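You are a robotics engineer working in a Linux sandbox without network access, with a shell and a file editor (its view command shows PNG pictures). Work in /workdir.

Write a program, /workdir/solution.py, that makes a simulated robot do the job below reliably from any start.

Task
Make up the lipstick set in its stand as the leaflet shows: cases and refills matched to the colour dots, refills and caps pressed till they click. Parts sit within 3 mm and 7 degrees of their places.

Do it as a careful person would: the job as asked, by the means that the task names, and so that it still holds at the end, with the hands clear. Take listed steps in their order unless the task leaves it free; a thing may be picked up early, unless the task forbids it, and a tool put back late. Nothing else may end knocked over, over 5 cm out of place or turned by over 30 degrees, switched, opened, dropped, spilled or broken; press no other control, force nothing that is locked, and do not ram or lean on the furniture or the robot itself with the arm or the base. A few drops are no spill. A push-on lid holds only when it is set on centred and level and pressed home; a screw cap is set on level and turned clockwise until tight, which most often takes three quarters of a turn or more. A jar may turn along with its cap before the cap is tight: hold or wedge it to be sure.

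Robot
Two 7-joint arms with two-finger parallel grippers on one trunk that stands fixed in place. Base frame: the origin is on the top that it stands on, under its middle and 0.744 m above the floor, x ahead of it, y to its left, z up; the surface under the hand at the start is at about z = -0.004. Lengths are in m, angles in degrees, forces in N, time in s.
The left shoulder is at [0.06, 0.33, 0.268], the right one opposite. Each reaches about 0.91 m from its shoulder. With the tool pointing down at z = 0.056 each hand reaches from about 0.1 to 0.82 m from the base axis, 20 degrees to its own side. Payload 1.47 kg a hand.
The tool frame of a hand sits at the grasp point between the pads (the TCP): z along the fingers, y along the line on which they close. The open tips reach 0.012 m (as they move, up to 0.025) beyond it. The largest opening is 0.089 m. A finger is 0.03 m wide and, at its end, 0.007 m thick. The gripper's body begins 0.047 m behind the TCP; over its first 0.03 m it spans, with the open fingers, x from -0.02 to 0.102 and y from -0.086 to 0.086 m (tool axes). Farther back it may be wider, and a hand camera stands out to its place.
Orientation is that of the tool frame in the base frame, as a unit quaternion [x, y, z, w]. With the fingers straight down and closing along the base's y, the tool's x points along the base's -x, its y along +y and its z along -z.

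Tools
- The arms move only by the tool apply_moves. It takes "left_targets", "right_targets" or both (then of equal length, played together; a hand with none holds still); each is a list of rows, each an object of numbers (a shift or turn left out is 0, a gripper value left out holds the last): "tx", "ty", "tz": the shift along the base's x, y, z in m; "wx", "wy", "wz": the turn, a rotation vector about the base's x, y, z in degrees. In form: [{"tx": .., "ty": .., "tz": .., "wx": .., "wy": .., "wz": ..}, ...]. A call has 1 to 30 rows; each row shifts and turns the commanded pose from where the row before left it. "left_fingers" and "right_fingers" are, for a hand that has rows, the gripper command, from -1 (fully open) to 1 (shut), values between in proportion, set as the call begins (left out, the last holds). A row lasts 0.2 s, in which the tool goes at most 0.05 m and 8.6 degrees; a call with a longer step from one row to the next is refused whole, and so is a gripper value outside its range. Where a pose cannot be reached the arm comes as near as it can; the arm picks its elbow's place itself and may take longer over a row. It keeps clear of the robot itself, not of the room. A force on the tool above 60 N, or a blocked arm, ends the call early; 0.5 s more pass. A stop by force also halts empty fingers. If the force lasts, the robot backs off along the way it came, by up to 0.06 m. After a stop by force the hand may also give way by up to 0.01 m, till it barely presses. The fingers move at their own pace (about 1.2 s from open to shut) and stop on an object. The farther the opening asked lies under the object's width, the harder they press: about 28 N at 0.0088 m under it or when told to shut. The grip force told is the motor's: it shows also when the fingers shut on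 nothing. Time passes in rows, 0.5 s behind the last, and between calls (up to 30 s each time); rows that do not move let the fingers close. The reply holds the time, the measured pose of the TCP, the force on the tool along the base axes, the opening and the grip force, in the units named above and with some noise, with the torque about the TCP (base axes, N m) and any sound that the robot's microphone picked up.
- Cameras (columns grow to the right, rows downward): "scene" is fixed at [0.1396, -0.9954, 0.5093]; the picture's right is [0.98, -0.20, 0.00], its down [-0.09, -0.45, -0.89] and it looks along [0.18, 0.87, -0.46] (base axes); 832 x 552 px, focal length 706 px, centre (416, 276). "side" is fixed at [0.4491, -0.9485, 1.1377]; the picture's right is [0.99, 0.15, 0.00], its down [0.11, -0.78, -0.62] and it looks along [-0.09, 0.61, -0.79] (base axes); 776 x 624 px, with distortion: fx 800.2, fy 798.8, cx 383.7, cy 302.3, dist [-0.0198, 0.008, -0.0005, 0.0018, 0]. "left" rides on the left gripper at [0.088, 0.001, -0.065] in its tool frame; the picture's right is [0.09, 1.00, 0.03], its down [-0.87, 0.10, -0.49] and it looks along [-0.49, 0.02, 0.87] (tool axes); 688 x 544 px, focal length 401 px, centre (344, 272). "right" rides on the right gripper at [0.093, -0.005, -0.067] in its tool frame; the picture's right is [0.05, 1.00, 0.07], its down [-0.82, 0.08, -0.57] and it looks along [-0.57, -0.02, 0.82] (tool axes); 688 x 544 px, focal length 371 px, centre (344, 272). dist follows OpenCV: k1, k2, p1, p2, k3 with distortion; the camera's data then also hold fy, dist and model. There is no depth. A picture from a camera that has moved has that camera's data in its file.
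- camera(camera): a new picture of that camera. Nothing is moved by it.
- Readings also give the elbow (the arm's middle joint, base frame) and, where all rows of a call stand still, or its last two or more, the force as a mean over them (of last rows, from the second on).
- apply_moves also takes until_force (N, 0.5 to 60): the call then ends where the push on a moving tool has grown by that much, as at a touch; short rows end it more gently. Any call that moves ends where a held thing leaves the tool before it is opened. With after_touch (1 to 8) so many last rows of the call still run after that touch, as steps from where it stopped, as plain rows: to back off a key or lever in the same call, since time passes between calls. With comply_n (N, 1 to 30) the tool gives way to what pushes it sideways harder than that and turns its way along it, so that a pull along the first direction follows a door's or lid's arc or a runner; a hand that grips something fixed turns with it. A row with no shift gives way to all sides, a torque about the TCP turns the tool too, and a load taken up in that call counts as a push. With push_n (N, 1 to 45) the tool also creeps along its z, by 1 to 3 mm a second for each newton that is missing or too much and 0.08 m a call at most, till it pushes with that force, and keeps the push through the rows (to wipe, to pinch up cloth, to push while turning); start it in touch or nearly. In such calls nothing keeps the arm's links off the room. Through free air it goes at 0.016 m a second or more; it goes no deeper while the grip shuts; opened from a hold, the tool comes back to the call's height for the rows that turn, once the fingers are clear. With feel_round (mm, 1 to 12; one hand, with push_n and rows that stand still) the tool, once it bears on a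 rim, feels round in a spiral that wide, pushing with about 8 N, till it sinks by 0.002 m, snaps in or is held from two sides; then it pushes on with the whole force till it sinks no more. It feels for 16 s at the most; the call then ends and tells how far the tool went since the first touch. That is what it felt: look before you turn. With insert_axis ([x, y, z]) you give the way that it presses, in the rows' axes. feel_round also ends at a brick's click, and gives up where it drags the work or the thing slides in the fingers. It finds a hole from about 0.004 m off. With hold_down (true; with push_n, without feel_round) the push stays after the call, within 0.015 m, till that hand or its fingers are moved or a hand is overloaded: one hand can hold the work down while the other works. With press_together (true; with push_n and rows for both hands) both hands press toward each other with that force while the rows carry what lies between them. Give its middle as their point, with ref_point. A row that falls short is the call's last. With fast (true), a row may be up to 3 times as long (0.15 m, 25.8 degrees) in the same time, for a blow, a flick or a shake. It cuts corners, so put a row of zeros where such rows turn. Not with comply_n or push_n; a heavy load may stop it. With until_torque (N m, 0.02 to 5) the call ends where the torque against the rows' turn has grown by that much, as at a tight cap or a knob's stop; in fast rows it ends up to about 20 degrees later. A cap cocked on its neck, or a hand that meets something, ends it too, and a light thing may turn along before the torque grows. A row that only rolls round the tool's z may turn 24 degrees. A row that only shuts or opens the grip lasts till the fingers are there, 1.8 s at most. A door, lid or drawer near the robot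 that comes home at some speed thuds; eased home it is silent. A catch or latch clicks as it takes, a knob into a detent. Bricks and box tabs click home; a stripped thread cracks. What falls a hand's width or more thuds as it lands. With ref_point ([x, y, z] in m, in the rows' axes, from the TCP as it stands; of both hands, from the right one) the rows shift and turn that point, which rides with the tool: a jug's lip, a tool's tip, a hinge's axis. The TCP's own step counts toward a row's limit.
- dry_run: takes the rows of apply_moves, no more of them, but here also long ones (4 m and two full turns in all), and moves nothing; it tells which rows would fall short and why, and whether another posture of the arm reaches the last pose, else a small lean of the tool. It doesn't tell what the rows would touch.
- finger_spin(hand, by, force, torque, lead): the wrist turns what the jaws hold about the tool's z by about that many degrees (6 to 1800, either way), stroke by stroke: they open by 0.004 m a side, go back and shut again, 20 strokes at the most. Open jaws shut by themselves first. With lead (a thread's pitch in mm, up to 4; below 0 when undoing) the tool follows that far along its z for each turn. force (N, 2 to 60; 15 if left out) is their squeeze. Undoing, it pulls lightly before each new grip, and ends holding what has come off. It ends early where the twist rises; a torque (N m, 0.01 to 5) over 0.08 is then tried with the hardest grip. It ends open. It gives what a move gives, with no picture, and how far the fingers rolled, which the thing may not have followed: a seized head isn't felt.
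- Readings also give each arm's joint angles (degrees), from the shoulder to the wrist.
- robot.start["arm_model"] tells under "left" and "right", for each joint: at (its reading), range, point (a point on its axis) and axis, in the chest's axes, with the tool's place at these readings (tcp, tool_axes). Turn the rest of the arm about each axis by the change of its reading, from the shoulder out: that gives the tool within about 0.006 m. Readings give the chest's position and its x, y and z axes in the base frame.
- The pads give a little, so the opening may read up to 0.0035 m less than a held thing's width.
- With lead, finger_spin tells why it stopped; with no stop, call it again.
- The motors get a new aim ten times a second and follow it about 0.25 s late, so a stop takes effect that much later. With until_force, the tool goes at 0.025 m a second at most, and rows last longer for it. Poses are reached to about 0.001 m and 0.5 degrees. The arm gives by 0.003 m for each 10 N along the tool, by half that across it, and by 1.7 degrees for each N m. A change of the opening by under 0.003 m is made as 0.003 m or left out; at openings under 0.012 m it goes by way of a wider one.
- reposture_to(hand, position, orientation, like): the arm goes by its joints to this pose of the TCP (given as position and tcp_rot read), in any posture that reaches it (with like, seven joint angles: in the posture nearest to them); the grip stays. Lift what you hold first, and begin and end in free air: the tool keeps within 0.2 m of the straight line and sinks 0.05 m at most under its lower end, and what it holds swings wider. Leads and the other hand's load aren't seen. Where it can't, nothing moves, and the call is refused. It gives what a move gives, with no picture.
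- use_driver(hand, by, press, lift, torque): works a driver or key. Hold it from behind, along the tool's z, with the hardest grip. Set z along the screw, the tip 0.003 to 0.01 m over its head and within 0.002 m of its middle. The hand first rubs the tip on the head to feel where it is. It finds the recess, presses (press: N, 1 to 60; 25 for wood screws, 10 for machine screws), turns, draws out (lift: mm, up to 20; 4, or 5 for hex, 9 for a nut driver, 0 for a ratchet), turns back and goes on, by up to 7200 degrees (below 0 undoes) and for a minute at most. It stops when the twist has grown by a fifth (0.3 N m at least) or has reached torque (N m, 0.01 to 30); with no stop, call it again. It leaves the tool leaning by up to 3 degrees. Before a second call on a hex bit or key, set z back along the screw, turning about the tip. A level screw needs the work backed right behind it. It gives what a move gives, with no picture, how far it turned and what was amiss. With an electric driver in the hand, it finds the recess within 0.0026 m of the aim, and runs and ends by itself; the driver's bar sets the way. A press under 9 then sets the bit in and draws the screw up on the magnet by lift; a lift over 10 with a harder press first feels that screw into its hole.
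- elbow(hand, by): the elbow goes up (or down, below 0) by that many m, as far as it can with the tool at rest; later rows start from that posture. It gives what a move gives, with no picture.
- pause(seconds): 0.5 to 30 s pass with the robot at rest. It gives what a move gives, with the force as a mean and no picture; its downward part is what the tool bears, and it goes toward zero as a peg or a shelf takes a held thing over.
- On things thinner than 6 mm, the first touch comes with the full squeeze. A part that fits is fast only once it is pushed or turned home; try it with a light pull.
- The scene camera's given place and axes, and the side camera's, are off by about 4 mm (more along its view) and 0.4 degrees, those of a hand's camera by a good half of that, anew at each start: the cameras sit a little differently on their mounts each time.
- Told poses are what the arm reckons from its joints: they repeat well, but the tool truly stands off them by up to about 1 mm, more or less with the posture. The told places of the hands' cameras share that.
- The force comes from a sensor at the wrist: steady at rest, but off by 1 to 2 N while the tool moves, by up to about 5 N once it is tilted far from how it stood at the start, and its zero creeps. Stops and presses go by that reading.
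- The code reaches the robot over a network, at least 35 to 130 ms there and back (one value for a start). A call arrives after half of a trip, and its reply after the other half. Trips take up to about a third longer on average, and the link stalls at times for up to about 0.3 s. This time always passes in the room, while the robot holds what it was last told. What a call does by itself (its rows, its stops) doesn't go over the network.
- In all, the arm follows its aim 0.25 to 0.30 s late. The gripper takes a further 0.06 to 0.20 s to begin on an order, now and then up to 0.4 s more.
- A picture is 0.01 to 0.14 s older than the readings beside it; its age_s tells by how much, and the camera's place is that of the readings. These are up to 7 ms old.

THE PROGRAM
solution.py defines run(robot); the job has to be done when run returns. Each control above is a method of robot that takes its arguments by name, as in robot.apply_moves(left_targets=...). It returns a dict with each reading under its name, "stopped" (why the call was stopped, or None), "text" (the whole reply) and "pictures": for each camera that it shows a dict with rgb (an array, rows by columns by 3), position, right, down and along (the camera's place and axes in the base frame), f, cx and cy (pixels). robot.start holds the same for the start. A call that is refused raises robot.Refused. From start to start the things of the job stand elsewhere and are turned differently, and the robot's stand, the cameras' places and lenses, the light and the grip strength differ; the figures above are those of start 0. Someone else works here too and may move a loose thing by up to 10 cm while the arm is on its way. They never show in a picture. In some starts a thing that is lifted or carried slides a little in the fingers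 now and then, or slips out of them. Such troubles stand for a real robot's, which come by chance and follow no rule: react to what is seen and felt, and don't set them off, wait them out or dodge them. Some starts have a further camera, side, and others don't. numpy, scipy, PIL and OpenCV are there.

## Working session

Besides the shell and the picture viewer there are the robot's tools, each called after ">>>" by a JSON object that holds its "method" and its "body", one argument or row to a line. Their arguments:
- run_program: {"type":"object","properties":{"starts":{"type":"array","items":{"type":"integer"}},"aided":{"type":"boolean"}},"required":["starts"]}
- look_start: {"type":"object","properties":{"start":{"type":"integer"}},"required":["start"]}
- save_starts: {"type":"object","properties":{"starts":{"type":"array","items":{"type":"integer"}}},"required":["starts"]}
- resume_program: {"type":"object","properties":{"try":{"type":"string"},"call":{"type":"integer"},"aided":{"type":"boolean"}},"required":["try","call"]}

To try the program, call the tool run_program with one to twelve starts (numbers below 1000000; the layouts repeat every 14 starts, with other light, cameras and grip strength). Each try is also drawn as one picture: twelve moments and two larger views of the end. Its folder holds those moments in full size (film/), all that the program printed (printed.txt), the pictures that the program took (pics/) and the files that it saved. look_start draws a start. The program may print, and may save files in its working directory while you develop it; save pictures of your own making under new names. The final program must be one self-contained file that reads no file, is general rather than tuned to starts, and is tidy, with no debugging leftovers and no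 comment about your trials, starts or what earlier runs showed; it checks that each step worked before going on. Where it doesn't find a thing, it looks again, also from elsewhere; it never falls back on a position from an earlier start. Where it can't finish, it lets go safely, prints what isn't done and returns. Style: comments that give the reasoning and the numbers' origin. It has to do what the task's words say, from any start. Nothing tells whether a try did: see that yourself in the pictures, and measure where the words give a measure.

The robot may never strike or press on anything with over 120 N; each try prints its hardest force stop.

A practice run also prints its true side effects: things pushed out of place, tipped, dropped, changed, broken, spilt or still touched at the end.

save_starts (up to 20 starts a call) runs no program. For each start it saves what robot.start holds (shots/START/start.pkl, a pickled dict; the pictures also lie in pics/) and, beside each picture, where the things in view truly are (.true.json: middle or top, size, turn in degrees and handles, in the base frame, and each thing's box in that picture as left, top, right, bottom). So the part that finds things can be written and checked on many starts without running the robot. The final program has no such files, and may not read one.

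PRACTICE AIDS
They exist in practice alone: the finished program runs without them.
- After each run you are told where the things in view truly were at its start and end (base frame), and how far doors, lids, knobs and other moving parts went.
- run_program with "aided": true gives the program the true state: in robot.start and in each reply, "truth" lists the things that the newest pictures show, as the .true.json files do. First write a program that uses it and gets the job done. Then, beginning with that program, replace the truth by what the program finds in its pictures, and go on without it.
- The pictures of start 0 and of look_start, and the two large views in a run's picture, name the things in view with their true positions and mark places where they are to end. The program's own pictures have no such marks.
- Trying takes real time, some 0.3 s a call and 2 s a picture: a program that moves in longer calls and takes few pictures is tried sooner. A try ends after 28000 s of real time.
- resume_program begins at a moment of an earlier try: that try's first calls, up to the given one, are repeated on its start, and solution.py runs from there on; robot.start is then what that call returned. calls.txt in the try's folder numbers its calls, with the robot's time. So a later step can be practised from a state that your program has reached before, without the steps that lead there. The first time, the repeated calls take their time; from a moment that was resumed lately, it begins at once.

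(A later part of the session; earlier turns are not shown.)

>>> {"method": "run_program", "body": {
  "starts": [6,7,8,9,10,11,12,13],
  "aided": true
}}

```text
start 6: the program ran to its end; ended at 932 s after 565 calls; force stops 0; side effects: none; picture: runs/036_start6/film.png
truly, at the start (base frame, m): lipstick case middle [0.388, 0.137, 0.02], turned -46.0 degrees; lipstick case middle [0.291, 0.216, 0.02], turned -19.0 degrees; lipstick case middle [0.358, 0.084, 0.02], turned 154.0 degrees; lipstick case middle [0.244, 0.067, 0.02], turned 153.0 degrees; lip brush middle [0.403, -0.514, 0.051], turned 25.0 degrees; lipstick refill middle [0.13, -0.136, 0.006], turned 11.0 degrees; clear lipstick cap middle [0.206, 0.159, 0.01], turned -90.0 degrees; lipstick refill middle [0.356, -0.291, 0.006], turned -117.0 degrees; clear lipstick cap middle [0.091, -0.018, 0.01], turned 10.0 degrees; lipstick refill middle [0.413, -0.252, 0.006], turned -49.0 degrees; clear lipstick cap middle [0.156, -0.051, 0.01], turned 62.0 degrees; lipstick refill middle [0.3, -0.477, 0.006], turned 142.0 degrees; lipstick stand middle [0.306, -0.087, 0.012], turned -117.0 degrees; lipstick leaflet middle [0.632, -0.081, 0.125], turned -88.0 degrees; refill holder middle [0.408, -0.429, 0.007], turned -94.0 degrees
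truly, at the end (base frame, m): lipstick case middle [0.396, 0.09, 0.01], turned 61.0 degrees; lipstick case middle [0.333, -0.051, 0.03], turned -70.0 degrees; lipstick case middle [0.314, -0.09, 0.03], turned 158.0 degrees; lipstick case middle [0.295, -0.129, 0.03], turned 156.0 degrees; lip brush middle [0.403, -0.514, 0.051], turned 25.0 degrees; lipstick refill middle [0.418, 0.079, 0.007], turned 56.0 degrees; clear lipstick cap middle [0.225, 0.025, 0.023], turned -159.0 degrees; lipstick refill middle [0.333, -0.051, 0.054], turned -11.0 degrees; clear lipstick cap middle [0.045, -0.093, 0.01], turned 125.0 degrees; lipstick refill middle [0.314, -0.09, 0.054], turned -32.0 degrees; clear lipstick cap middle [0.314, -0.09, 0.062], turned 79.0 degrees; lipstick refill middle [0.295, -0.129, 0.054], turned -22.0 degrees; clear lipstick cap middle [0.022, 0.103, 0.01], turned -173.0 degrees; lipstick stand middle [0.308, -0.085, 0.012], turned -117.0 degrees; lipstick leaflet middle [0.632, -0.081, 0.125], turned -88.0 degrees; refill holder middle [0.408, -0.429, 0.007], turned -94.0 degrees
360 Setback: the cap did not click.
425 Setback: the fingers missed the cap.
467 Setback: the cap does not go into its place.
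483 Setback: the cap does not go into its place.
499 Setback: the cap does not go into its place.
509 Setback: the cap is gone from its place.
550 Setback: the cap does not go into its place.
550 Too many setbacks; the job is given up.
557 Not done: cap in place 1, cap in place 2, cap in place 4, brush in place 5.
557 end cpu 98 calls 557

start 7: the program ran to its end; ended at 2098 s after 808 calls; force stops 0; side effects: none; picture: runs/036_start7/film.png
truly, at the start (base frame, m): lipstick case middle [0.164, 0.028, 0.017], turned -121.0 degrees; lipstick case middle [0.292, 0.152, 0.017], turned -141.0 degrees; lipstick case middle [0.104, 0.168, 0.017], turned -174.0 degrees; lipstick case middle [0.124, -0.112, 0.017], turned -36.0 degrees; lip brush middle [0.296, -0.494, 0.047], turned -170.0 degrees; lipstick refill middle [0.126, -0.26, 0.003], turned -144.0 degrees; clear lipstick cap middle [0.338, -0.02, 0.007], turned -122.0 degrees; lipstick refill middle [0.175, -0.279, 0.003], turned 66.0 degrees; clear lipstick cap middle [0.339, 0.076, 0.007], turned -173.0 degrees; lipstick refill middle [0.471, -0.398, 0.003], turned 163.0 degrees; clear lipstick cap middle [0.061, 0.102, 0.007], turned -106.0 degrees; lipstick refill middle [0.377, -0.33, 0.003], turned 144.0 degrees; clear lipstick cap middle [0.259, 0.095, 0.007], turned 119.0 degrees; refill holder middle [0.304, -0.411, 0.004], turned -95.0 degrees; lipstick leaflet middle [0.518, -0.107, 0.121], turned -106.0 degrees; lipstick stand middle [0.285, -0.167, 0.009], turned -76.0 degrees
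truly, at the end (base frame, m): lipstick case middle [0.273, -0.086, 0.026], turned 104.0 degrees; lipstick case middle [0.283, -0.128, 0.026], turned -7.0 degrees; lipstick case middle [0.293, -0.169, 0.026], turned 125.0 degrees; lipstick case middle [0.304, -0.21, 0.026], turned -156.0 degrees; lip brush middle [0.296, -0.494, 0.047], turned -170.0 degrees; lipstick refill middle [0.126, -0.26, 0.003], turned -144.0 degrees; clear lipstick cap middle [0.338, -0.02, 0.007], turned -122.0 degrees; lipstick refill middle [0.283, -0.128, 0.05], turned 14.0 degrees; clear lipstick cap middle [0.339, 0.076, 0.007], turned -173.0 degrees; lipstick refill middle [0.293, -0.169, 0.05], turned -151.0 degrees; clear lipstick cap middle [0.061, 0.102, 0.007], turned -106.0 degrees; lipstick refill middle [0.304, -0.21, 0.05], turned 93.0 degrees; clear lipstick cap middle [0.259, 0.095, 0.007], turned 119.0 degrees; lipstick leaflet middle [0.518, -0.107, 0.121], turned -106.0 degrees; refill holder middle [0.304, -0.411, 0.004], turned -95.0 degrees; lipstick stand middle [0.286, -0.169, 0.009], turned -76.0 degrees
32 Setback: the stand is nowhere to be seen.
108 Setback: the fingers missed the case.
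180 Setback: the case is gone from its place.
357 Setback: the holder has been moved.
395 Setback: the holder has been moved.
654 Setback: the holder has been moved.
691 Setback: no refill is to be seen.
730 Setback: no refill is to be seen.
770 Setback: no refill is to be seen.
803 Setback: no refill is to be seen.
803 Too many setbacks; the job is given up.
803 Not done: refill in place 1, cap in place 1, cap in place 2, cap in place 3, cap in place 4, brush in place 5.
803 end cpu 927 calls 803

start 8: the program ran to its end; ended at 1159 s after 735 calls; force stops 0; side effects: none; picture: runs/036_start8/film.png
truly, at the start (base frame, m): lipstick case middle [0.404, 0.213, 0.017], turned -66.0 degrees; lipstick case middle [0.082, 0.181, 0.017], turned 46.0 degrees; lipstick case middle [0.328, 0.069, 0.017], turned 150.0 degrees; lipstick case middle [0.256, 0.064, 0.017], turned 89.0 degrees; lip brush middle [0.089, -0.517, 0.049], turned -119.0 degrees; lipstick refill middle [0.293, -0.308, 0.003], turned 2.0 degrees; clear lipstick cap middle [0.412, 0.125, 0.008], turned 172.0 degrees; lipstick refill middle [0.389, -0.391, 0.003], turned -55.0 degrees; clear lipstick cap middle [0.383, -0.014, 0.008], turned -168.0 degrees; lipstick refill middle [0.316, -0.373, 0.003], turned -113.0 degrees; clear lipstick cap middle [0.235, 0.016, 0.008], turned 154.0 degrees; lipstick refill middle [0.212, -0.519, 0.003], turned 54.0 degrees; clear lipstick cap middle [0.153, 0.111, 0.008], turned 68.0 degrees; lipstick leaflet middle [0.531, -0.226, 0.123], turned -84.0 degrees; lipstick stand middle [0.218, -0.169, 0.01], turned -129.0 degrees
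truly, at the end (base frame, m): lipstick case middle [0.286, -0.106, 0.027], turned -61.0 degrees; lipstick case middle [0.259, -0.141, 0.027], turned -113.0 degrees; lipstick case middle [0.231, -0.175, 0.027], turned -54.0 degrees; lipstick case middle [0.202, -0.209, 0.027], turned -99.0 degrees; lip brush middle [0.174, -0.244, 0.054], turned 52.0 degrees; lipstick refill middle [0.286, -0.106, 0.052], turned -38.0 degrees; clear lipstick cap middle [0.286, -0.106, 0.06], turned 81.0 degrees; lipstick refill middle [0.259, -0.141, 0.052], turned -25.0 degrees; clear lipstick cap middle [0.259, -0.141, 0.06], turned -84.0 degrees; lipstick refill middle [0.231, -0.175, 0.052], turned 140.0 degrees; clear lipstick cap middle [0.231, -0.175, 0.06], turned -70.0 degrees; lipstick refill middle [0.202, -0.209, 0.052], turned -25.0 degrees; clear lipstick cap middle [0.202, -0.209, 0.06], turned -8.0 degrees; lipstick stand middle [0.226, -0.169, 0.01], turned -129.0 degrees; lipstick leaflet middle [0.534, -0.224, 0.123], turned -85.0 degrees; refill holder middle [0.147, -0.453, 0.005], turned -132.0 degrees
716 The set is complete.
716 end cpu 84 calls 716

start 9: the program ran to its end; ended at 1416 s after 530 calls; force stops 5, the hardest at 111 N; side effects: pillow was pushed out of place; picture: runs/036_start9/film.png
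truly, at the start (base frame, m): lipstick case middle [0.017, 0.516, 0.021], turned 158.0 degrees; lipstick case middle [0.122, 0.611, 0.021], turned -30.0 degrees; lipstick case middle [0.056, 0.254, 0.021], turned 55.0 degrees; lipstick case middle [0.142, 0.485, 0.021], turned -140.0 degrees; lip brush middle [0.132, -0.225, 0.052], turned -130.0 degrees; lipstick refill middle [0.35, 0.012, 0.006], turned 121.0 degrees; clear lipstick cap middle [0.267, -0.026, 0.011], turned 117.0 degrees; lipstick refill middle [0.372, -0.099, 0.006], turned -90.0 degrees; clear lipstick cap middle [0.07, 0.535, 0.011], turned 145.0 degrees; lipstick refill middle [0.307, -0.092, 0.006], turned 57.0 degrees; clear lipstick cap middle [0.23, 0.427, 0.011], turned -109.0 degrees; lipstick refill middle [0.183, -0.02, 0.006], turned 96.0 degrees; clear lipstick cap middle [0.182, 0.435, 0.011], turned 49.0 degrees
truly, at the end (base frame, m): lipstick case middle [0.095, 0.184, 0.03], turned 162.0 degrees; lipstick case middle [0.129, 0.155, 0.03], turned -100.0 degrees; lipstick case middle [0.056, 0.254, 0.021], turned 55.0 degrees; lipstick case middle [0.198, 0.096, 0.03], turned 169.0 degrees; lip brush middle [0.132, -0.225, 0.052], turned -130.0 degrees; lipstick refill middle [0.35, 0.012, 0.006], turned 121.0 degrees; clear lipstick cap middle [0.267, -0.026, 0.011], turned 117.0 degrees; lipstick refill middle [0.372, -0.099, 0.006], turned -90.0 degrees; clear lipstick cap middle [0.07, 0.535, 0.011], turned 145.0 degrees; lipstick refill middle [0.307, -0.092, 0.006], turned 57.0 degrees; clear lipstick cap middle [0.23, 0.427, 0.011], turned -109.0 degrees; lipstick refill middle [0.183, -0.02, 0.006], turned 96.0 degrees; clear lipstick cap middle [0.182, 0.435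, 0.011], turned 49.0 degrees; lipstick leaflet middle [0.47, 0.273, 0.127], turned -79.0 degrees; lipstick stand middle [0.157, 0.121, 0.013], turned -40.0 degrees; refill holder middle [0.109, -0.141, 0.008], turned -75.0 degrees
76 76 rp right [-37.   1. -20. 108.  20.  44. -74.] [ 16. -13.  -0.  18.   7.   5.  -9.] stopped (right hand): the force on the tool passed its limit at 106 N (the readings are from after the stop); the commanded pose is now the measured one
77 77 rp right [-71.  17.  -2. 106.  60.  34. -90.] [ 44. -25. -16.  17. -29.  13.   6.] stopped (right hand): the arm was blocked (hand on something outside); the commanded pose is now the measured one
78 78 rp right [-69.  15. -21. 115.  40.  55. -85.] [ 40. -21.   2.   7.  -9.  -8.   2.] stopped (right hand): the arm was blocked; the commanded pose is now the measured one
79 79 rp right [-75.  18. -22. 109.  48.  55. -99.] [ 41. -19.  -4.  10. -14.  -7.  13.] stopped (right hand): the force on the tool passed its limit at 88 N (the readings are from after the stop); the commanded pose is now the measured one
80 80 rp right [-67.  24. -20.  96.  21.  60. -91.] [ 32. -22.  -8.  20.  12. -11.   5.] stopped (right hand): the force on the tool passed its limit at 60 N (the readings are from after the stop); the commanded pose is now the measured one
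81 81 rp right [-71.  27. -25.  93.  30.  68. -95.] [ 22. -16.   1.  15.  -4. -15.   5.] stopped (right hand): the force on the tool passed its limit at 103 N (the readings are from after the stop); the commanded pose is now the measured one
82 82 rp right [-92.  45.   7.  59.  37.  31. -82.] [ 40. -33. -27.  47. -13.  11.  -2.] stopped (right hand): the force on the tool passed its limit at 111 N (the readings are from after the stop); the commanded pose is now the measured one
160 Setback: the case is gone from its place.
199 Setback: the case is gone from its place.
372 Setback: no case is to be seen.
402 Setback: no case is to be seen.
434 Setback: no case is to be seen.
473 Setback: no case is to be seen.
526 Setback: no case is to be seen.
526 Too many setbacks; the job is given up.
526 Not done: case in place 3, refill in place 1, refill in place 2, refill in place 3, refill in place 4, cap in place 1, cap in place 2, cap in place 3, cap in place 4, brush in place 5.
526 end cpu 644 calls 526

start 10: the program ran to its end; ended at 1774 s after 659 calls; force stops 0; side effects: none; picture: runs/036_start10/film.png
truly, at the start (base frame, m): lipstick case middle [0.143, 0.009, 0.014], turned -179.0 degrees; lipstick case middle [0.222, 0.009, 0.014], turned 38.0 degrees; lipstick case middle [0.337, 0.243, 0.014], turned 125.0 degrees; lipstick case middle [0.189, -0.035, 0.014], turned -5.0 degrees; lip brush middle [0.234, -0.536, 0.046], turned 33.0 degrees; lipstick refill middle [0.115, -0.187, 0.0], turned -41.0 degrees; clear lipstick cap middle [0.092, 0.195, 0.005], turned 3.0 degrees; clear lipstick cap middle [0.267, 0.193, 0.005], turned 99.0 degrees; lipstick refill middle [0.43, -0.018, 0.0], turned -114.0 degrees; clear lipstick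 cap middle [0.33, 0.032, 0.005], turned 107.0 degrees; clear lipstick cap middle [0.21, 0.068, 0.005], turned 28.0 degrees; lipstick leaflet middle [0.588, -0.204, 0.121], turned -101.0 degrees; lipstick stand middle [0.31, -0.193, 0.007], turned -110.0 degrees; refill holder middle [0.268, -0.457, 0.002], turned -113.0 degrees
truly, at the end (base frame, m): lipstick case middle [0.347, -0.115, 0.024], turned -35.0 degrees; lipstick case middle [0.332, -0.156, 0.024], turned -102.0 degrees; lipstick case middle [0.318, -0.198, 0.024], turned -76.0 degrees; lipstick case middle [0.303, -0.239, 0.024], turned 124.0 degrees; lip brush middle [0.234, -0.536, 0.046], turned 33.0 degrees; lipstick refill middle [0.347, -0.115, 0.049], turned -33.0 degrees; clear lipstick cap middle [0.092, 0.195, 0.005], turned 3.0 degrees; lipstick refill middle [0.116, -0.258, 0.0], turned 96.0 degrees; clear lipstick cap middle [0.267, 0.193, 0.005], turned 99.0 degrees; lipstick refill middle [0.318, -0.198, 0.049], turned -8.0 degrees; clear lipstick cap middle [0.33, 0.032, 0.005], turned 107.0 degrees; clear lipstick cap middle [0.21, 0.068, 0.005], turned 28.0 degrees; lipstick stand middle [0.31, -0.193, 0.007], turned -110.0 degrees; refill holder middle [0.268, -0.457, 0.002], turned -113.0 degrees
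435 Setback: no refill is to be seen.
469 Setback: no refill is to be seen.
506 506 rp left [ 67.   0.  26.  79. -22.  85.  60.] [ 20.   0. -20.  -0.   0.   0.  -0.] None
509 Setback: no refill is to be seen.
541 Setback: no refill is to be seen.
582 Setback: no refill is to be seen.
617 Setback: no refill is to be seen.
652 Setback: no refill is to be seen.
652 Too many setbacks; the job is given up.
652 Not done: refill in place 2, cap in place 1, cap in place 2, cap in place 3, cap in place 4, brush in place 5.
652 end cpu 821 calls 652

start 11: the program ran to its end; ended at 653 s after 428 calls; force stops 0; side effects: none; picture: runs/036_start11/film.png
truly, at the start (base frame, m): lipstick case middle [0.39, 0.202, 0.017], turned -164.0 degrees; lipstick case middle [0.455, 0.497, 0.017], turned -166.0 degrees; lipstick case middle [0.298, 0.31, 0.017], turned -149.0 degrees; lipstick case middle [0.349, 0.366, 0.017], turned 150.0 degrees; lip brush middle [0.129, -0.224, 0.048], turned 122.0 degrees; lipstick refill middle [0.215, -0.104, 0.003], turned -150.0 degrees; clear lipstick cap middle [0.521, 0.317, 0.008], turned 67.0 degrees; lipstick refill middle [0.377, -0.3, 0.003], turned -157.0 degrees; clear lipstick cap middle [0.309, 0.488, 0.008], turned 27.0 degrees; lipstick refill middle [0.275, -0.151, 0.003], turned -101.0 degrees; lipstick refill middle [0.243, -0.243, 0.003], turned 38.0 degrees; clear lipstick cap middle [0.343, 0.294, 0.008], turned -145.0 degrees; lipstick leaflet middle [0.593, 0.02, 0.124], turned -95.0 degrees; lipstick stand middle [0.249, 0.052, 0.009], turned -127.0 degrees
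truly, at the end (base frame, m): lipstick case middle [0.312, 0.112, 0.027], turned 6.0 degrees; lipstick case middle [0.285, 0.077, 0.027], turned 95.0 degrees; lipstick case middle [0.257, 0.043, 0.027], turned -161.0 degrees; lipstick case middle [0.23, 0.01, 0.027], turned -99.0 degrees; lip brush middle [0.129, -0.224, 0.048], turned 122.0 degrees; lipstick refill middle [0.312, 0.112, 0.051], turned -24.0 degrees; clear lipstick cap middle [0.521, 0.317, 0.008], turned 67.0 degrees; lipstick refill middle [0.377, -0.3, 0.003], turned -157.0 degrees; clear lipstick cap middle [0.309, 0.488, 0.008], turned 27.0 degrees; lipstick refill middle [0.257, 0.043, 0.051], turned -57.0 degrees; lipstick refill middle [0.496, 0.057, 0.003], turned 174.0 degrees; clear lipstick cap middle [0.343, 0.294, 0.008], turned -145.0 degrees; lipstick stand middle [0.252, 0.05, 0.009], turned -129.0 degrees; lipstick leaflet middle [0.593, 0.02, 0.124], turned -95.0 degrees; refill holder middle [0.105, -0.142, 0.005], turned -73.0 degrees
re_to', hand=self.hand, position=points[-1].tolist(), like=(q / DEG).tolist(),
                        orientation=Rotation.from_matrix(facings[-1]).as_quat().tolist())
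  File "solution.py", line 645, in call
    raise Slipped(f'the {lost.kind.name} slipped out of the {arm.hand} hand', lost)
<run_path>.Slipped: ('the refill slipped out of the left hand', Part(kind=Kind(name='refill', zones=((0.0214, 0.0064, 'gold'), (0.0296, 0.0064, 'colour'), (0.0337, 0.0064, 'gold'), (0.046, 0.0054, 'colour')), stands=False, gold=0.011, seat=0.006, mouth=0.0246, hold=0.025), foot=array([0.3015, 0.0084, 0.1262]), axis=array([-0.1693, -0.7534,  0.6353]), scale=np.float64(1.0131253018678918), tints=[(np.float64(1.1516108835001884), array([ 0.4868, -0.6914])), (np.float64(1.1516108835001884), array([ 0.4718, -0.6799])), (np.float64(1.188917045701532), array([ 0.5363, -0.7341])), (np.float64(1.188917045701532), array([ 0.4752, -0.6918])), (np.float64(1.1444278143192281), array([ 0.5023, -0.7087])), (np.float64(1.1444278143192281), array([ 0.4683, -0.6816])), (np.float64(1.228886093510062), array([ 0.4817, -0.6885])), (np.float64(1.228886093510062), array([ 0.4645, -0.6573])), (np.float64(1.1336935576875835), array([ 0.5015, -0.7104])), (np.float64(1.1336935576875835), array([ 0.4786, -0.6854])), (np.float64(1.1295024293949565), array([ 0.5093, -0.7211])), (np.float64(1.1295024293949565), array([ 0.4877, -0.6974])), (np.float64(1.342893995550466), array([ 0.3066, -0.3941])), (np.float64(1.342893995550466), array([ 0.4487, -0.6267])), (np.float64(1.5088970787563656), array([ 0.4239, -0.5995])), (np.float64(1.5088970787563656), array([ 0.5179, -0.7191])), (np.float64(1.1450598018725269), array([ 0.5598, -0.7668])), (np.float64(1.1450598018725269), array([ 0.5627, -0.7499]))]))

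During handling of the above exception, another exception occurred:

Traceback (most recent call last):
  File "solution.py", line 2062, in run
    else: _run(robot)
          ~~~~^^^^^^^
  File "solution.py", line 1972, in run
    job.work()
    ~~~~~~~~^^
  File "solution.py", line 1948, in work
    self.persist(partial(self.step, kind), lambda: not self.open_sockets(kind) and not self.owed)
    ~~~~~~~~~~~~^^^^^^^^^^^^^^^^^^^^^^^^^^^^^^^^^^^^^^^^^^^^^^^^^^^^^^^^^^^^^^^^^^^^^^^^^^^^^^^^^
  File "solution.py", line 1931, in persist
    self.note_slip(*setback.args[1:])
    ~~~~~~~~~~~~~~^^^^^^^^^^^^^^^^^^^
TypeError: Job.note_slip() missing 1 required positional argument: 'lost'
424 end cpu 56 calls 424

start 12: the program ran to its end; ended at 1208 s after 761 calls; force stops 0; side effects: pressed on wall with the arm or base; picture: runs/036_start12/film.png
truly, at the start (base frame, m): lipstick case middle [0.083, 0.136, 0.013], turned 26.0 degrees; lipstick case middle [0.143, 0.203, 0.013], turned 105.0 degrees; lipstick case middle [0.415, 0.202, 0.013], turned -117.0 degrees; lipstick case middle [0.31, 0.149, 0.013], turned 5.0 degrees; lip brush middle [0.32, -0.387, 0.045], turned 38.0 degrees; lipstick refill middle [0.1, -0.18, -0.001], turned 119.0 degrees; clear lipstick cap middle [0.339, -0.235, 0.003], turned -94.0 degrees; lipstick refill middle [0.18, -0.192, -0.001], turned -52.0 degrees; clear lipstick cap middle [0.263, 0.317, 0.003], turned 25.0 degrees; lipstick refill middle [0.164, -0.249, -0.001], turned 174.0 degrees; clear lipstick cap middle [0.212, 0.151, 0.003], turned 26.0 degrees; lipstick refill middle [0.428, -0.266, -0.001], turned 175.0 degrees; clear lipstick cap middle [0.26, 0.205, 0.003], turned 170.0 degrees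; lipstick leaflet middle [0.602, -0.058, 0.119], turned -88.0 degrees; lipstick stand middle [0.333, -0.047, 0.005], turned -112.0 degrees; refill holder middle [0.287, -0.306, 0.0], turned -68.0 degrees
truly, at the end (base frame, m): lipstick case middle [0.371, 0.033, 0.023], turned 154.0 degrees; lipstick case middle [0.355, -0.009, 0.023], turned -95.0 degrees; lipstick case middle [0.339, -0.051, 0.023], turned 15.0 degrees; lipstick case middle [0.323, -0.092, 0.023], turned -30.0 degrees; lip brush middle [0.306, -0.133, 0.049], turned -133.0 degrees; lipstick refill middle [0.371, 0.033, 0.048], turned -10.0 degrees; clear lipstick cap middle [0.371, 0.033, 0.055], turned -61.0 degrees; lipstick refill middle [0.355, -0.009, 0.048], turned -7.0 degrees; clear lipstick cap middle [0.355, -0.009, 0.055], turned 75.0 degrees; lipstick refill middle [0.339, -0.051, 0.048], turned 148.0 degrees; clear lipstick cap middle [0.339, -0.051, 0.055], turned -9.0 degrees; lipstick refill middle [0.323, -0.092, 0.048], turned -17.0 degrees; clear lipstick cap middle [0.323, -0.092, 0.055], turned -79.0 degrees; lipstick stand middle [0.332, -0.046, 0.005], turned -112.0 degrees; lipstick leaflet middle [0.602, -0.058, 0.119], turned -88.0 degrees; refill holder middle [0.287, -0.306, 0.0], turned -68.0 degrees
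71 71 rp left [  46.    2.   -3.   99.  -24.   41. -135.] [-22.   0.  22.   0.  -1.   0.   0.] None
260 Setback: the fingers missed the refill.
467 Setback: no free pose for the right arm.
493 Setback: the cap does not touch the stand where it should.
658 Setback: the hands touched as one was to pass a part to the other.
662 662 rp left [  19.    7.  -46.  167. -111.  -90.  -32.] [ 67. -51. -23. -15. -11.  51. -45.] stopped (left hand): the arm was blocked (forearm on something outside); the commanded pose is now the measured one
690 Setback: the cap does not go into its place.
753 The set is complete.
753 end cpu 82 calls 753

start 13: the program ran to its end; ended at 947 s after 613 calls; force stops 0; side effects: none; picture: runs/036_start13/film.png
truly, at the start (base frame, m): lipstick case middle [0.105, 0.004, 0.017], turned 90.0 degrees; lipstick case middle [0.227, -0.215, 0.017], turned -128.0 degrees; lipstick case middle [0.472, 0.217, 0.017], turned -126.0 degrees; lipstick case middle [0.065, 0.048, 0.017], turned -153.0 degrees; lip brush middle [0.363, -0.415, 0.048], turned 145.0 degrees; lipstick refill middle [0.468, -0.323, 0.002], turned -123.0 degrees; clear lipstick cap middle [0.213, 0.127, 0.007], turned 125.0 degrees; lipstick refill middle [0.297, -0.301, 0.002], turned 174.0 degrees; clear lipstick cap middle [0.408, 0.247, 0.007], turned -136.0 degrees; lipstick refill middle [0.154, -0.481, 0.002], turned 116.0 degrees; clear lipstick cap middle [0.419, 0.152, 0.007], turned 75.0 degrees; lipstick refill middle [0.192, -0.284, 0.002], turned 133.0 degrees; clear lipstick cap middle [0.277, 0.303, 0.007], turned 63.0 degrees; lipstick leaflet middle [0.544, -0.061, 0.119], turned -90.0 degrees; refill holder middle [0.376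, -0.33, 0.004], turned -99.0 degrees; lipstick stand middle [0.306, -0.114, 0.009], turned -89.0 degrees
truly, at the end (base frame, m): lipstick case middle [0.312, -0.028, 0.026], turned -37.0 degrees; lipstick case middle [0.313, -0.071, 0.026], turned 90.0 degrees; lipstick case middle [0.314, -0.116, 0.026], turned -166.0 degrees; lipstick case middle [0.315, -0.16, 0.026], turned -76.0 degrees; lip brush middle [0.316, -0.204, 0.053], turned -154.0 degrees; lipstick refill middle [0.312, -0.028, 0.051], turned 9.0 degrees; clear lipstick cap middle [0.312, -0.028, 0.059], turned -14.0 degrees; lipstick refill middle [0.313, -0.071, 0.051], turned 18.0 degrees; clear lipstick cap middle [0.313, -0.071, 0.059], turned -72.0 degrees; lipstick refill middle [0.314, -0.116, 0.051], turned 13.0 degrees; clear lipstick cap middle [0.314, -0.116, 0.059], turned 3.0 degrees; lipstick refill middle [0.315, -0.16, 0.051], turned 3.0 degrees; clear lipstick cap middle [0.315, -0.16, 0.059], turned 59.0 degrees; lipstick leaflet middle [0.544, -0.061, 0.119], turned -90.0 degrees; lipstick stand middle [0.306, -0.114, 0.009], turned -89.0 degrees; refill holder middle [0.376, -0.33, 0.004], turned -99.0 degrees
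36 Setback: the fingers missed the case.
602 The set is complete.
602 end cpu 68 calls 602
```

```bash
cd /workdir && ls && wc -l src/*.py && cat src/a_geometry.py src/b_things.py
```

```text
base0.py
base1.py
build.py
col.pkl
dev_collect.py
dev_log.py
dev_probe.py
dev_res.py
dev_run.py
dev_truth.py
ed.py
gt.py
hull.py
kin0.py
lg.py
lib.py
mont.py
o.png
ov
pads.pkl
pics
plan.py
rec.pkl
res.py
runs
sh.py
shots
show.py
sl
solution.py
src
st
start0
stats.pkl
t1.py
t_cam.py
t_cam2.py
t_col.py
t_feas.py
t_held.py
t_home.py
t_jump.py
t_parts.py
t_plot.py
t_rep.py
t_room.py
t_stand.py
t_stand2.py
t_stats.py
t_v.py
tables.pkl
ut.py
v
v_held.py
x_pair.py
x_ref.py
z.py
   279 src/a_geometry.py
   168 src/b_things.py
   143 src/c_plan.py
   198 src/d_arm.py
   159 src/e_picture.py
    91 src/f1_stand.py
   244 src/f2_parts.py
   212 src/g_eyes.py
   126 src/h_grasps.py
   356 src/i_job.py
  1976 total
"""Make up the lipstick set in the leaflet's order: cases, refills, caps, brush.

The hand cameras find everything. A part that stands upright is taken from above and
put straight in. A part that lies is taken from above by its foot and passed to the
other hand, which grips its head along the axis: so every insertion is a straight push
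down. All lengths are in m, angles in radians unless a name says otherwise.
"""
import copy
import itertools
import re
from collections import Counter
from contextlib import contextmanager
from dataclasses import dataclass, field, replace
from functools import partial

import cv2
import numpy as np
from scipy import ndimage
from scipy.optimize import linear_sum_assignment
from scipy.spatial.distance import cdist
from scipy.spatial.transform import Rotation

# --------------------------------------------------------------------------- geometry

X, Y, Z = np.eye(3)
DEG = np.pi / 180
TOOL_DOWN = np.diag([-1., 1., -1.])
HANDS = ('left', 'right')
OTHER = {'left': 'right', 'right': 'left'}
NO_SPHERES = np.zeros((0, 4))
RANDOM = np.random.default_rng(0)


class Setback(Exception):
    """A step did not work out; the caller looks again and tries another way."""


def unit(v):
    return v / np.maximum(np.linalg.norm(v, axis=-1, keepdims=True), 1e-12)


def length(v):
    return np.linalg.norm(v, axis=-1)


def turn(axis, angle):
    """Rotation matrices about coordinate axis 0, 1 or 2."""
    angle = np.asarray(angle, float)
    i, j = (axis + 1) % 3, (axis + 2) % 3
    R = np.zeros(angle.shape + (3, 3))
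    R[..., axis, axis] = 1
    R[..., i, i] = R[..., j, j] = np.cos(angle)
    R[..., j, i] = np.sin(angle)
    R[..., i, j] = -R[..., j, i]
    return R


def heading(angle):
    return turn(2, angle)[..., 0]


def grid(*ranges):
    """Every combination of the given values, one to a row."""
    return np.stack(np.meshgrid(*ranges, indexing='ij'), -1).reshape(-1, len(ranges))


def frame(z, y):
    """The orientation with this z axis and with its y axis as near to y as can be."""
    x = unit(np.cross(y, z))
    return np.stack([x, np.cross(unit(z), x), unit(z) + 0 * x], -1)


def rotation_between(R_from, R_to):
    return Rotation.from_matrix(R_to @ R_from.T).as_rotvec()


def beads(start, end, radius):
    """Spheres (x, y, z, radius) strung closely enough to stand for a capsule."""
    count = int(np.ceil(length(np.subtract(end, start)) / (1.1 * radius))) + 1
    return np.c_[np.linspace(start, end, count), np.full(count, radius)]


def with_radii(centres, radii):
    return np.concatenate([centres, np.broadcast_to(radii[:, None], centres.shape[:-1] + (1,))], -1)


def placed(spheres, p, R):
    """Spheres given in a frame, for one or many poses p, R of that frame."""
    return with_radii(spheres[:, :3] @ np.swapaxes(R, -1, -2) + p[..., None, :], spheres[:, 3])


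def gaps_to(spheres, others):
    """Each sphere's gap to the nearest of the others."""
    gaps = (cdist(spheres.reshape(-1, 4)[:, :3], others[:, :3]) - others[:, 3]).min(1, initial=9)
    return gaps.reshape(spheres.shape[:-1]) - spheres[..., 3]


def climb(score, start, spread, rounds=14, count=160):
    """The values near 'start' that score best, and their score: each round draws round the best of the last."""
    middle, shape = np.array(start, float), np.diag(spread)
    for _ in range(rounds):
        draws = middle + RANDOM.normal(size=(count, len(shape))) @ shape
        best = draws[np.argsort(-score(draws))[:count // 8]]
        middle, shape = best.mean(0), (best - middle) / np.sqrt(len(best))
    return middle, score(middle[None])[0]


# --------------------------------------------------------------------------- the robot

# The right arm with all joints at zero, from its shoulder; this is robot.start's
# arm_model turned back to zero. Its axes are z and y in turn. The left arm is its
# mirror image and reads the same angles.
SHOULDER = np.array([0.06, -0.33, 0.268])
JOINT_POINTS = np.array([[0, 0, 0], [0, 0, 0], [0, 0, .293], [.0525, 0, .293],
                         [-.025, 0, .6355], [-.025, 0, .6355], [-.101, 0, .7325]])
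TCP_AT_ZERO = np.array([-.101, 0, .8823])
TOOL_AT_ZERO = np.diag([-1., -1., 1.])
JOINT_RANGE = DEG * np.array([[-175, 175], [-116, 118], [-175, 175], [-3, 181],
                              [-175, 175], [-95, 178], [-175, 175]])
MIRROR = {'right': np.array([1., 1., 1.]), 'left': np.array([1., -1., 1.])}
FULL_OPENING = 0.089
PAD_HALF_WIDTH = 0.016

# Capsules (link, from, to, radius) that follow the arm's outline in the fixed cameras.
ARM_CAPSULES = [
    (0, (0, 0, -.25), (0, 0, -.1), .050), (0, (0, 0, -.05), (0, 0, 0), .052),
    (1, (0, -.015, 0), (0, .075, 0), .052),
    (2, (0, .08, .03), (0, .08, .125), .045), (2, (0, .04, .125), (0, .04, .125), .048),
    (2, (0, 0, .125), (0, 0, .22), .048),
    (3, (.026, .01, .257), (.026, .01, .257), .048),
    (3, (.0525, .02, .293), (.0525, -.065, .293), .048),
    (4, (.027, -.075, .325), (-.025, -.075, .39), .040),
    (4, (-.025, -.04, .39), (-.025, -.04, .39), .045),
    (4, (-.025, 0, .395), (-.025, 0, .49), .045),
    (5, (-.025, -.04, .53), (-.025, -.04, .53), .033),
    (5, (-.025, -.07, .565), (-.025, -.07, .6), .033),
    (5, (-.025, -.055, .6355), (-.025, .01, .6355), .043),
    (6, (-.063, 0, .6355), (-.063, 0, .6355), .043),
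    (6, (-.101, 0, .63), (-.101, 0, .72), .043)]
ARM_SPHERES = np.vstack([beads(a, b, r) for _, a, b, r in ARM_CAPSULES])
ARM_LINKS = np.concatenate([[k] * len(beads(a, b, r)) for k, a, b, r in ARM_CAPSULES])
# The camera mast between the arms, and the plugs behind the arms' feet.
MAST_SPHERES = np.vstack([
    beads((0, 0, 0), (0, 0, .04), .054), beads((-.1, 0, .105), (.05, 0, .105), .028),
    beads((-.02, 0, .13), (-.155, 0, .65), .03), beads((-.155, 0, .7), (-.13, 0, .81), .06),
    [(-.01, .33, .04, .035), (-.01, -.33, .04, .035)]])
# dry_run tells that the robot keeps 16 mm from its links, and out of a zone at their feet.
LINK_GUARD = .016
FOOT_GUARDS = np.vstack([beads((.081, y, .055), (.072, y, .1), .066) for y in (.33, -.33)])


def link_frames(q):
    """Rotation and shift of each link of the right arm, for postures q (..., 7)."""
    R = np.broadcast_to(np.eye(3), q.shape[:-1] + (3, 3))
    t = np.broadcast_to(SHOULDER, q.shape[:-1] + (3,))
    frames = [(R, t)]
    for i, point in enumerate(JOINT_POINTS):
        turned = R @ turn(2 - i % 2, q[..., i])
        R, t = turned, t + (R - turned) @ point
        frames.append((R, t))
    return frames


def link_spheres(hand, q, guard=0.):
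    centres = np.concatenate([ARM_SPHERES[ARM_LINKS == k, :3] @ np.swapaxes(R, -1, -2) + t[..., None, :]
                              for k, (R, t) in enumerate(link_frames(q))], -2)
    return with_radii(centres * MIRROR[hand], ARM_SPHERES[:, 3] + guard)


def tool_pose(hand, q):
    R, t = link_frames(q)[7]
    m = MIRROR[hand]
    return (R @ TCP_AT_ZERO + t) * m, R @ TOOL_AT_ZERO * np.outer(m, m)


def jacobian(hand, q):
    """Shift (rows 0-2) and turn (rows 3-5) of the tool for each joint's turn."""
    frames = link_frames(q)
    tcp = frames[7][0] @ TCP_AT_ZERO + frames[7][1]
    axes = np.array([R[:, 2 - i % 2] for i, (R, _) in enumerate(frames[:7])])
    points = np.array([R @ p + t for p, (R, t) in zip(JOINT_POINTS, frames)])
    m = MIRROR[hand]
    return np.c_[np.cross(axes, tcp - points) * m, axes * m * m[1]].T


def give(hand, q):
    """Shift and turn of the tool for each newton that pushes it up.

    The joints' stiffness (N m a radian) is fitted to the readings under a push of 50 N;
    the 0.3 mm on top is the robot's own figure.
    """
    J = jacobian(hand, q)
    return (J / [1150, 1150, 770, 770, 770, 600, 600]) @ J[2] + np.r_[.0003 * Z, 0, 0, 0]


def joint_room(q):
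    """How far the joint nearest to its stop can still turn."""
    return np.minimum(q - JOINT_RANGE[:, 0], JOINT_RANGE[:, 1] - q).min(-1)


def postures(hand, p, R):
    """All postures that put the tool at p, R, with the last joint taken in 5 degree steps.

    That joint fixes the wrist's centre, whose distance from the shoulder fixes the
    elbow's bend; the other angles follow in two times two ways.
    """
    m = MIRROR[hand]
    q7 = np.arange(-165, 166, 5) * DEG
    R6 = (R * np.outer(m, m)) @ TOOL_AT_ZERO @ turn(2, -q7)
    wrist = p * m - SHOULDER + R6 @ (JOINT_POINTS[5] - TCP_AT_ZERO)
    upper, fore = JOINT_POINTS[3], JOINT_POINTS[4] - JOINT_POINTS[3]
    a, b = length(upper), length(fore)
    found = []
    with np.errstate(invalid='ignore'):
        q4 = np.arccos(upper @ fore / (a * b)) + np.arccos(
            (length(wrist) ** 2 - a * a - b * b) / (2 * a * b))
        s4 = (-turn(1, -q4) @ upper - fore).T       # the shoulder as link 4 sees it
        s6 = -np.einsum('nji,nj->in', R6, wrist)    # and as link 6 does
        for flip, side in itertools.product((1, -1), repeat=2):
            q6 = flip * np.arccos(s4[2] / np.hypot(s6[0], s6[2])) - np.arctan2(s6[0], s6[2])
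            q5 = np.arctan2(0, s4[0]) - np.arctan2(s6[1], np.cos(q6) * s6[0] + np.sin(q6) * s6[2])
            R3 = R6 @ turn(1, -q6) @ turn(2, -q5) @ turn(1, -q4)
            found.append(np.c_[np.arctan2(side * R3[:, 1, 2], side * R3[:, 0, 2]),
                               side * np.arccos(R3[:, 2, 2]),
                               np.arctan2(side * R3[:, 2, 1], -side * R3[:, 2, 0]), q4, q5, q6, q7])
        middle = JOINT_RANGE.mean(1)
        q = (np.vstack(found) - middle + np.pi) % (2 * np.pi) - np.pi + middle
        return q[joint_room(q) > 3 * DEG]


def follow_line(hand, q, p, R):
    """Postures along a straight tool move, with the least joint motion as the robot does it.

    Gives None where the line cannot be followed.
    """
    p0, R0 = tool_pose(hand, q)
    swing = rotation_between(R0, R)
    path = [q]
    for t in np.linspace(0, 1, int(max(length(p - p0) / .008, length(swing) / .06)) + 2)[1:]:
        for _ in range(2):
            at, facing = tool_pose(hand, q)
            error = np.r_[p0 + t * (p - p0) - at,
                          rotation_between(facing, Rotation.from_rotvec(t * swing).as_matrix() @ R0)]
            J = jacobian(hand, q)
            q = q + J.T @ np.linalg.solve(J @ J.T + 1e-5 * np.eye(6), error)
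        if joint_room(q) < DEG or length(error) > .003 or np.abs(q - path[-1]).max() > .2:
            return None
        path.append(q)


def tip_reach(opening):
    """How far the fingertips stand past the TCP; they swing on links 55 mm long."""
    return np.sqrt(.055 ** 2 - (opening / 2 - .009) ** 2) - .030


def pad_corners(opening):
    """The pad on the tool's +y side; it is 32 mm wide, 39 mm long and 6.5 mm thick."""
    return grid((-PAD_HALF_WIDTH, PAD_HALF_WIDTH), (0, .0065), (-.039, 0)) + [0, opening / 2, tip_reach(opening)]


def hand_spheres(opening):
    """The gripper in its tool frame, as measured with the other hand's camera."""
    tip, y = tip_reach(opening), opening / 2
    finger = np.array(
        [(x, y + .0033, tip - .0033, .0033) for x in np.linspace(-.0127, .0127, 5)]      # pad
        + [(x, y + .0033, tip - z, .0033) for x in (-.0127, .0127) for z in (.011, .019, .027, .035)]
        + [(0, y + .007, tip - z, .007) for z in (.015, .025, .035)]                     # its rib
        + [(x, y + .011, tip - .048, .010) for x in (-.007, .007)]                       # knuckle
        + [(0, .5 * y + .016, -.038, .013), (0, y + .028, tip - .058, .010),             # links
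           (0, .8 * y + .043, tip - .071, .013)])
    body = ([(x, s, -.066, .021) for x in (-.007, .014) for s in (-.033, 0, .033)]
            + [(.002, -.018, -.095, .035), (.002, .018, -.095, .035), (0, 0, -.13, .045),
               (-.04, 0, -.093, .023), (-.04, 0, -.112, .023),                           # box
               (.052, 0, -.111, .013), (.073, 0, -.095, .013), (.097, 0, -.078, .026)])  # camera
    return np.vstack([finger, finger * [1, -1, 1, 1], body])




# --------------------------------------------------------------------------- the things

# Sizes were measured in the hand cameras' pictures and hold for a stand 0.22 m long.
# All things of the set scale with the stand, whose length is measured at every start.

@dataclass(frozen=True)
class Kind:
    name: str
    zones: tuple    # (upper end, radius, surface) of each cylinder, from the foot up
    stands: bool    # whether it is laid out on its foot
    gold: float     # height of the middle of its largest gold band
    seat: float     # height of the foot over the stand's top when the part is home
    mouth: float    # height there of the rim that it has to pass
    hold: float     # height over the foot at which the fingertips end when it is put in


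CASE = Kind('case', ((.026, .0100, 'colour'), (.0283, .0100, 'gold'), (.0402, .0082, 'gold')),
            stands=True, gold=.033, seat=-.0154, mouth=0, hold=.021)
REFILL = Kind('refill', ((.0214, .0064, 'gold'), (.0296, .0064, 'colour'), (.0337, .0064, 'gold'),
                         (.046, .0054, 'colour')),
              stands=False, gold=.011, seat=.0060, mouth=.0246, hold=.025)
CAP = Kind('cap', ((.0043, .0108, 'gold'), (.0455, .0107, 'clear')),
           stands=False, gold=.003, seat=.0130, mouth=.0246, hold=.024)
BRUSH = Kind('brush', ((.057, .0056, 'black'), (.068, .0053, 'gold'), (.079, .0038, 'gold'),
                       (.0905, .002, 'any')),
             stands=True, gold=.067, seat=-.0154, mouth=0, hold=.040)
KINDS = (CASE, REFILL, CAP, BRUSH)      # in the leaflet's order

STAND_SIZE = np.array([.220, .067, .0249])
SOCKETS = np.array([(x, .008, STAND_SIZE[2]) for x in (-.084, -.041, .002, .045, .088)])
DOTS = SOCKETS[:4] - .028 * Y
HOLDER_SIZE = np.array([.210, .043, .0154])
HOLES = np.array([(x, 0, .005) for x in (-.084, -.042, 0, .042, .084)])     # their floors
EASEL_SIZE = np.array([.185, .403, .255])
# The table stands in a corner, with a wall just behind its far and its left edge.
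TABLE_SIZE = np.array([.825, 1.255, 0])
WALL_GAP = .01
# The plate under each arm, level with the base frame, and the arm's flange on it.
FOOT_PLATE = np.array([.170, .128, .02])
FLANGES = np.vstack([np.c_[(SHOULDER * [1, 1, 0] + .053 * heading(np.arange(24) * 15 * DEG)) * m,
                           np.full(24, .010)] for m in MIRROR.values()])


@dataclass(eq=False)
class Part:
    """A case, refill, cap or brush; the axis points from the foot to the head."""
    kind: Kind
    foot: np.ndarray
    axis: np.ndarray
    scale: float
    tints: list = field(default_factory=list)       # (slant, tint) of each look at its colour

    @property
    def height(self):
        return self.kind.zones[-1][0] * self.scale

    @property
    def width(self):
        return 2 * self.kind.zones[0][1] * self.scale

    @property
    def firm(self):
        """The length from the foot up to the lipstick or the bristles."""
        return self.kind.zones[-2 if self.kind in (REFILL, BRUSH) else -1][0] * self.scale

    @property
    def middle(self):
        return self.at(self.height / 2)

    @property
    def tint(self):
        """A glossy side seen at a glance mirrors the table, so the squarest looks count most."""
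        slants, tints = zip(*self.tints or [(1, (0, 0))])
        return np.average(tints, 0, np.sin(slants) ** 12)

    def at(self, height):
        return self.foot + height * self.axis

    def moved(self, p, R):
        return replace(self, foot=R @ self.foot + p, axis=R @ self.axis)

    def seen_from(self, p, R):
        return self.moved(-R.T @ p, R.T)

    def spheres(self):
        return beads(self.at(self.width / 3), self.at(self.height - self.width / 3), .53 * self.width)


@dataclass
class Block:
    """A box that stands level: the middle of its underside, its turn and its size."""
    foot: np.ndarray
    yaw: float
    size: np.ndarray

    def to_world(self, local):
        return self.foot + np.asarray(local) @ turn(2, self.yaw).T

    def to_local(self, points):
        return (points - self.foot) @ turn(2, self.yaw)

    def corners(self, margin=0.):
        return self.to_world(grid((-.5, .5), (-.5, .5), (0, 1)) * (self.size + [2 * margin, 2 * margin, 0]))

    def inset(self, points):
        """How far points lie inside the outline seen from above."""
        return (self.size[:2] / 2 - np.abs(self.to_local(points)[..., :2])).min(-1)

    def distance(self, points):
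        over = np.abs(self.to_local(points) - Z * self.size[2] / 2) - self.size / 2
        return length(np.maximum(over, 0)) + np.minimum(over.max(-1), 0)


class Stand(Block):
    @property
    def scale(self):
        return self.size[0] / STAND_SIZE[0]

    def over_socket(self, socket, height=0.):
        return self.to_world((SOCKETS[socket] + height * Z) * self.scale)

    @property
    def cap_to_top(self):
        """From a cap's seat to the bare top between two dots, where the fingers clear the lipsticks."""
        return turn(2, self.yaw) @ [.0215, -.034, -CAP.seat] * self.scale

    def home(self, kind, socket):
        return Part(kind, self.over_socket(socket, kind.seat), Z, self.scale)


class Easel(Block):
    """The leaflet: a board that leans from the near lower edge to the far upper one."""

    def corners(self, margin=0.):
        wedge = np.array([(x, y, z) for x, z in ((-.5, 0), (.5, 0), (.5, 1), (.4, 1)) for y in (-.5, .5)])
        return self.to_world(wedge * (self.size + [2 * margin, 2 * margin, margin]))

    def distance(self, points):
        board = unit(np.array([-self.size[2], 0, self.size[0]]))
        return np.maximum(super().distance(points), (self.to_local(points) - Z * self.size[2] / 2) @ board)


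@dataclass
class Room:
    """All that is known of the surroundings."""
    table: Block = None
    easel: Easel = None
    stand: Stand = None
    holder: Block = None
    scale: float = 1.
    colours: np.ndarray = None                      # the tints of the four dots
    loose: list = field(default_factory=list)
    seated: list = field(default_factory=list)      # (kind, socket)

    @property
    def level(self):
        return self.table.foot[2]

    def blocks(self):
        plates = [Block(SHOULDER * m * [1, 1, 0] - [.007, 0, FOOT_PLATE[2] + .001], 0, FOOT_PLATE)
                  for m in MIRROR.values()]
        return plates + [block for block in (self.stand, self.holder) if block]

    def parts(self):
        return self.loose + [self.stand.home(*place) for place in self.seated]
```

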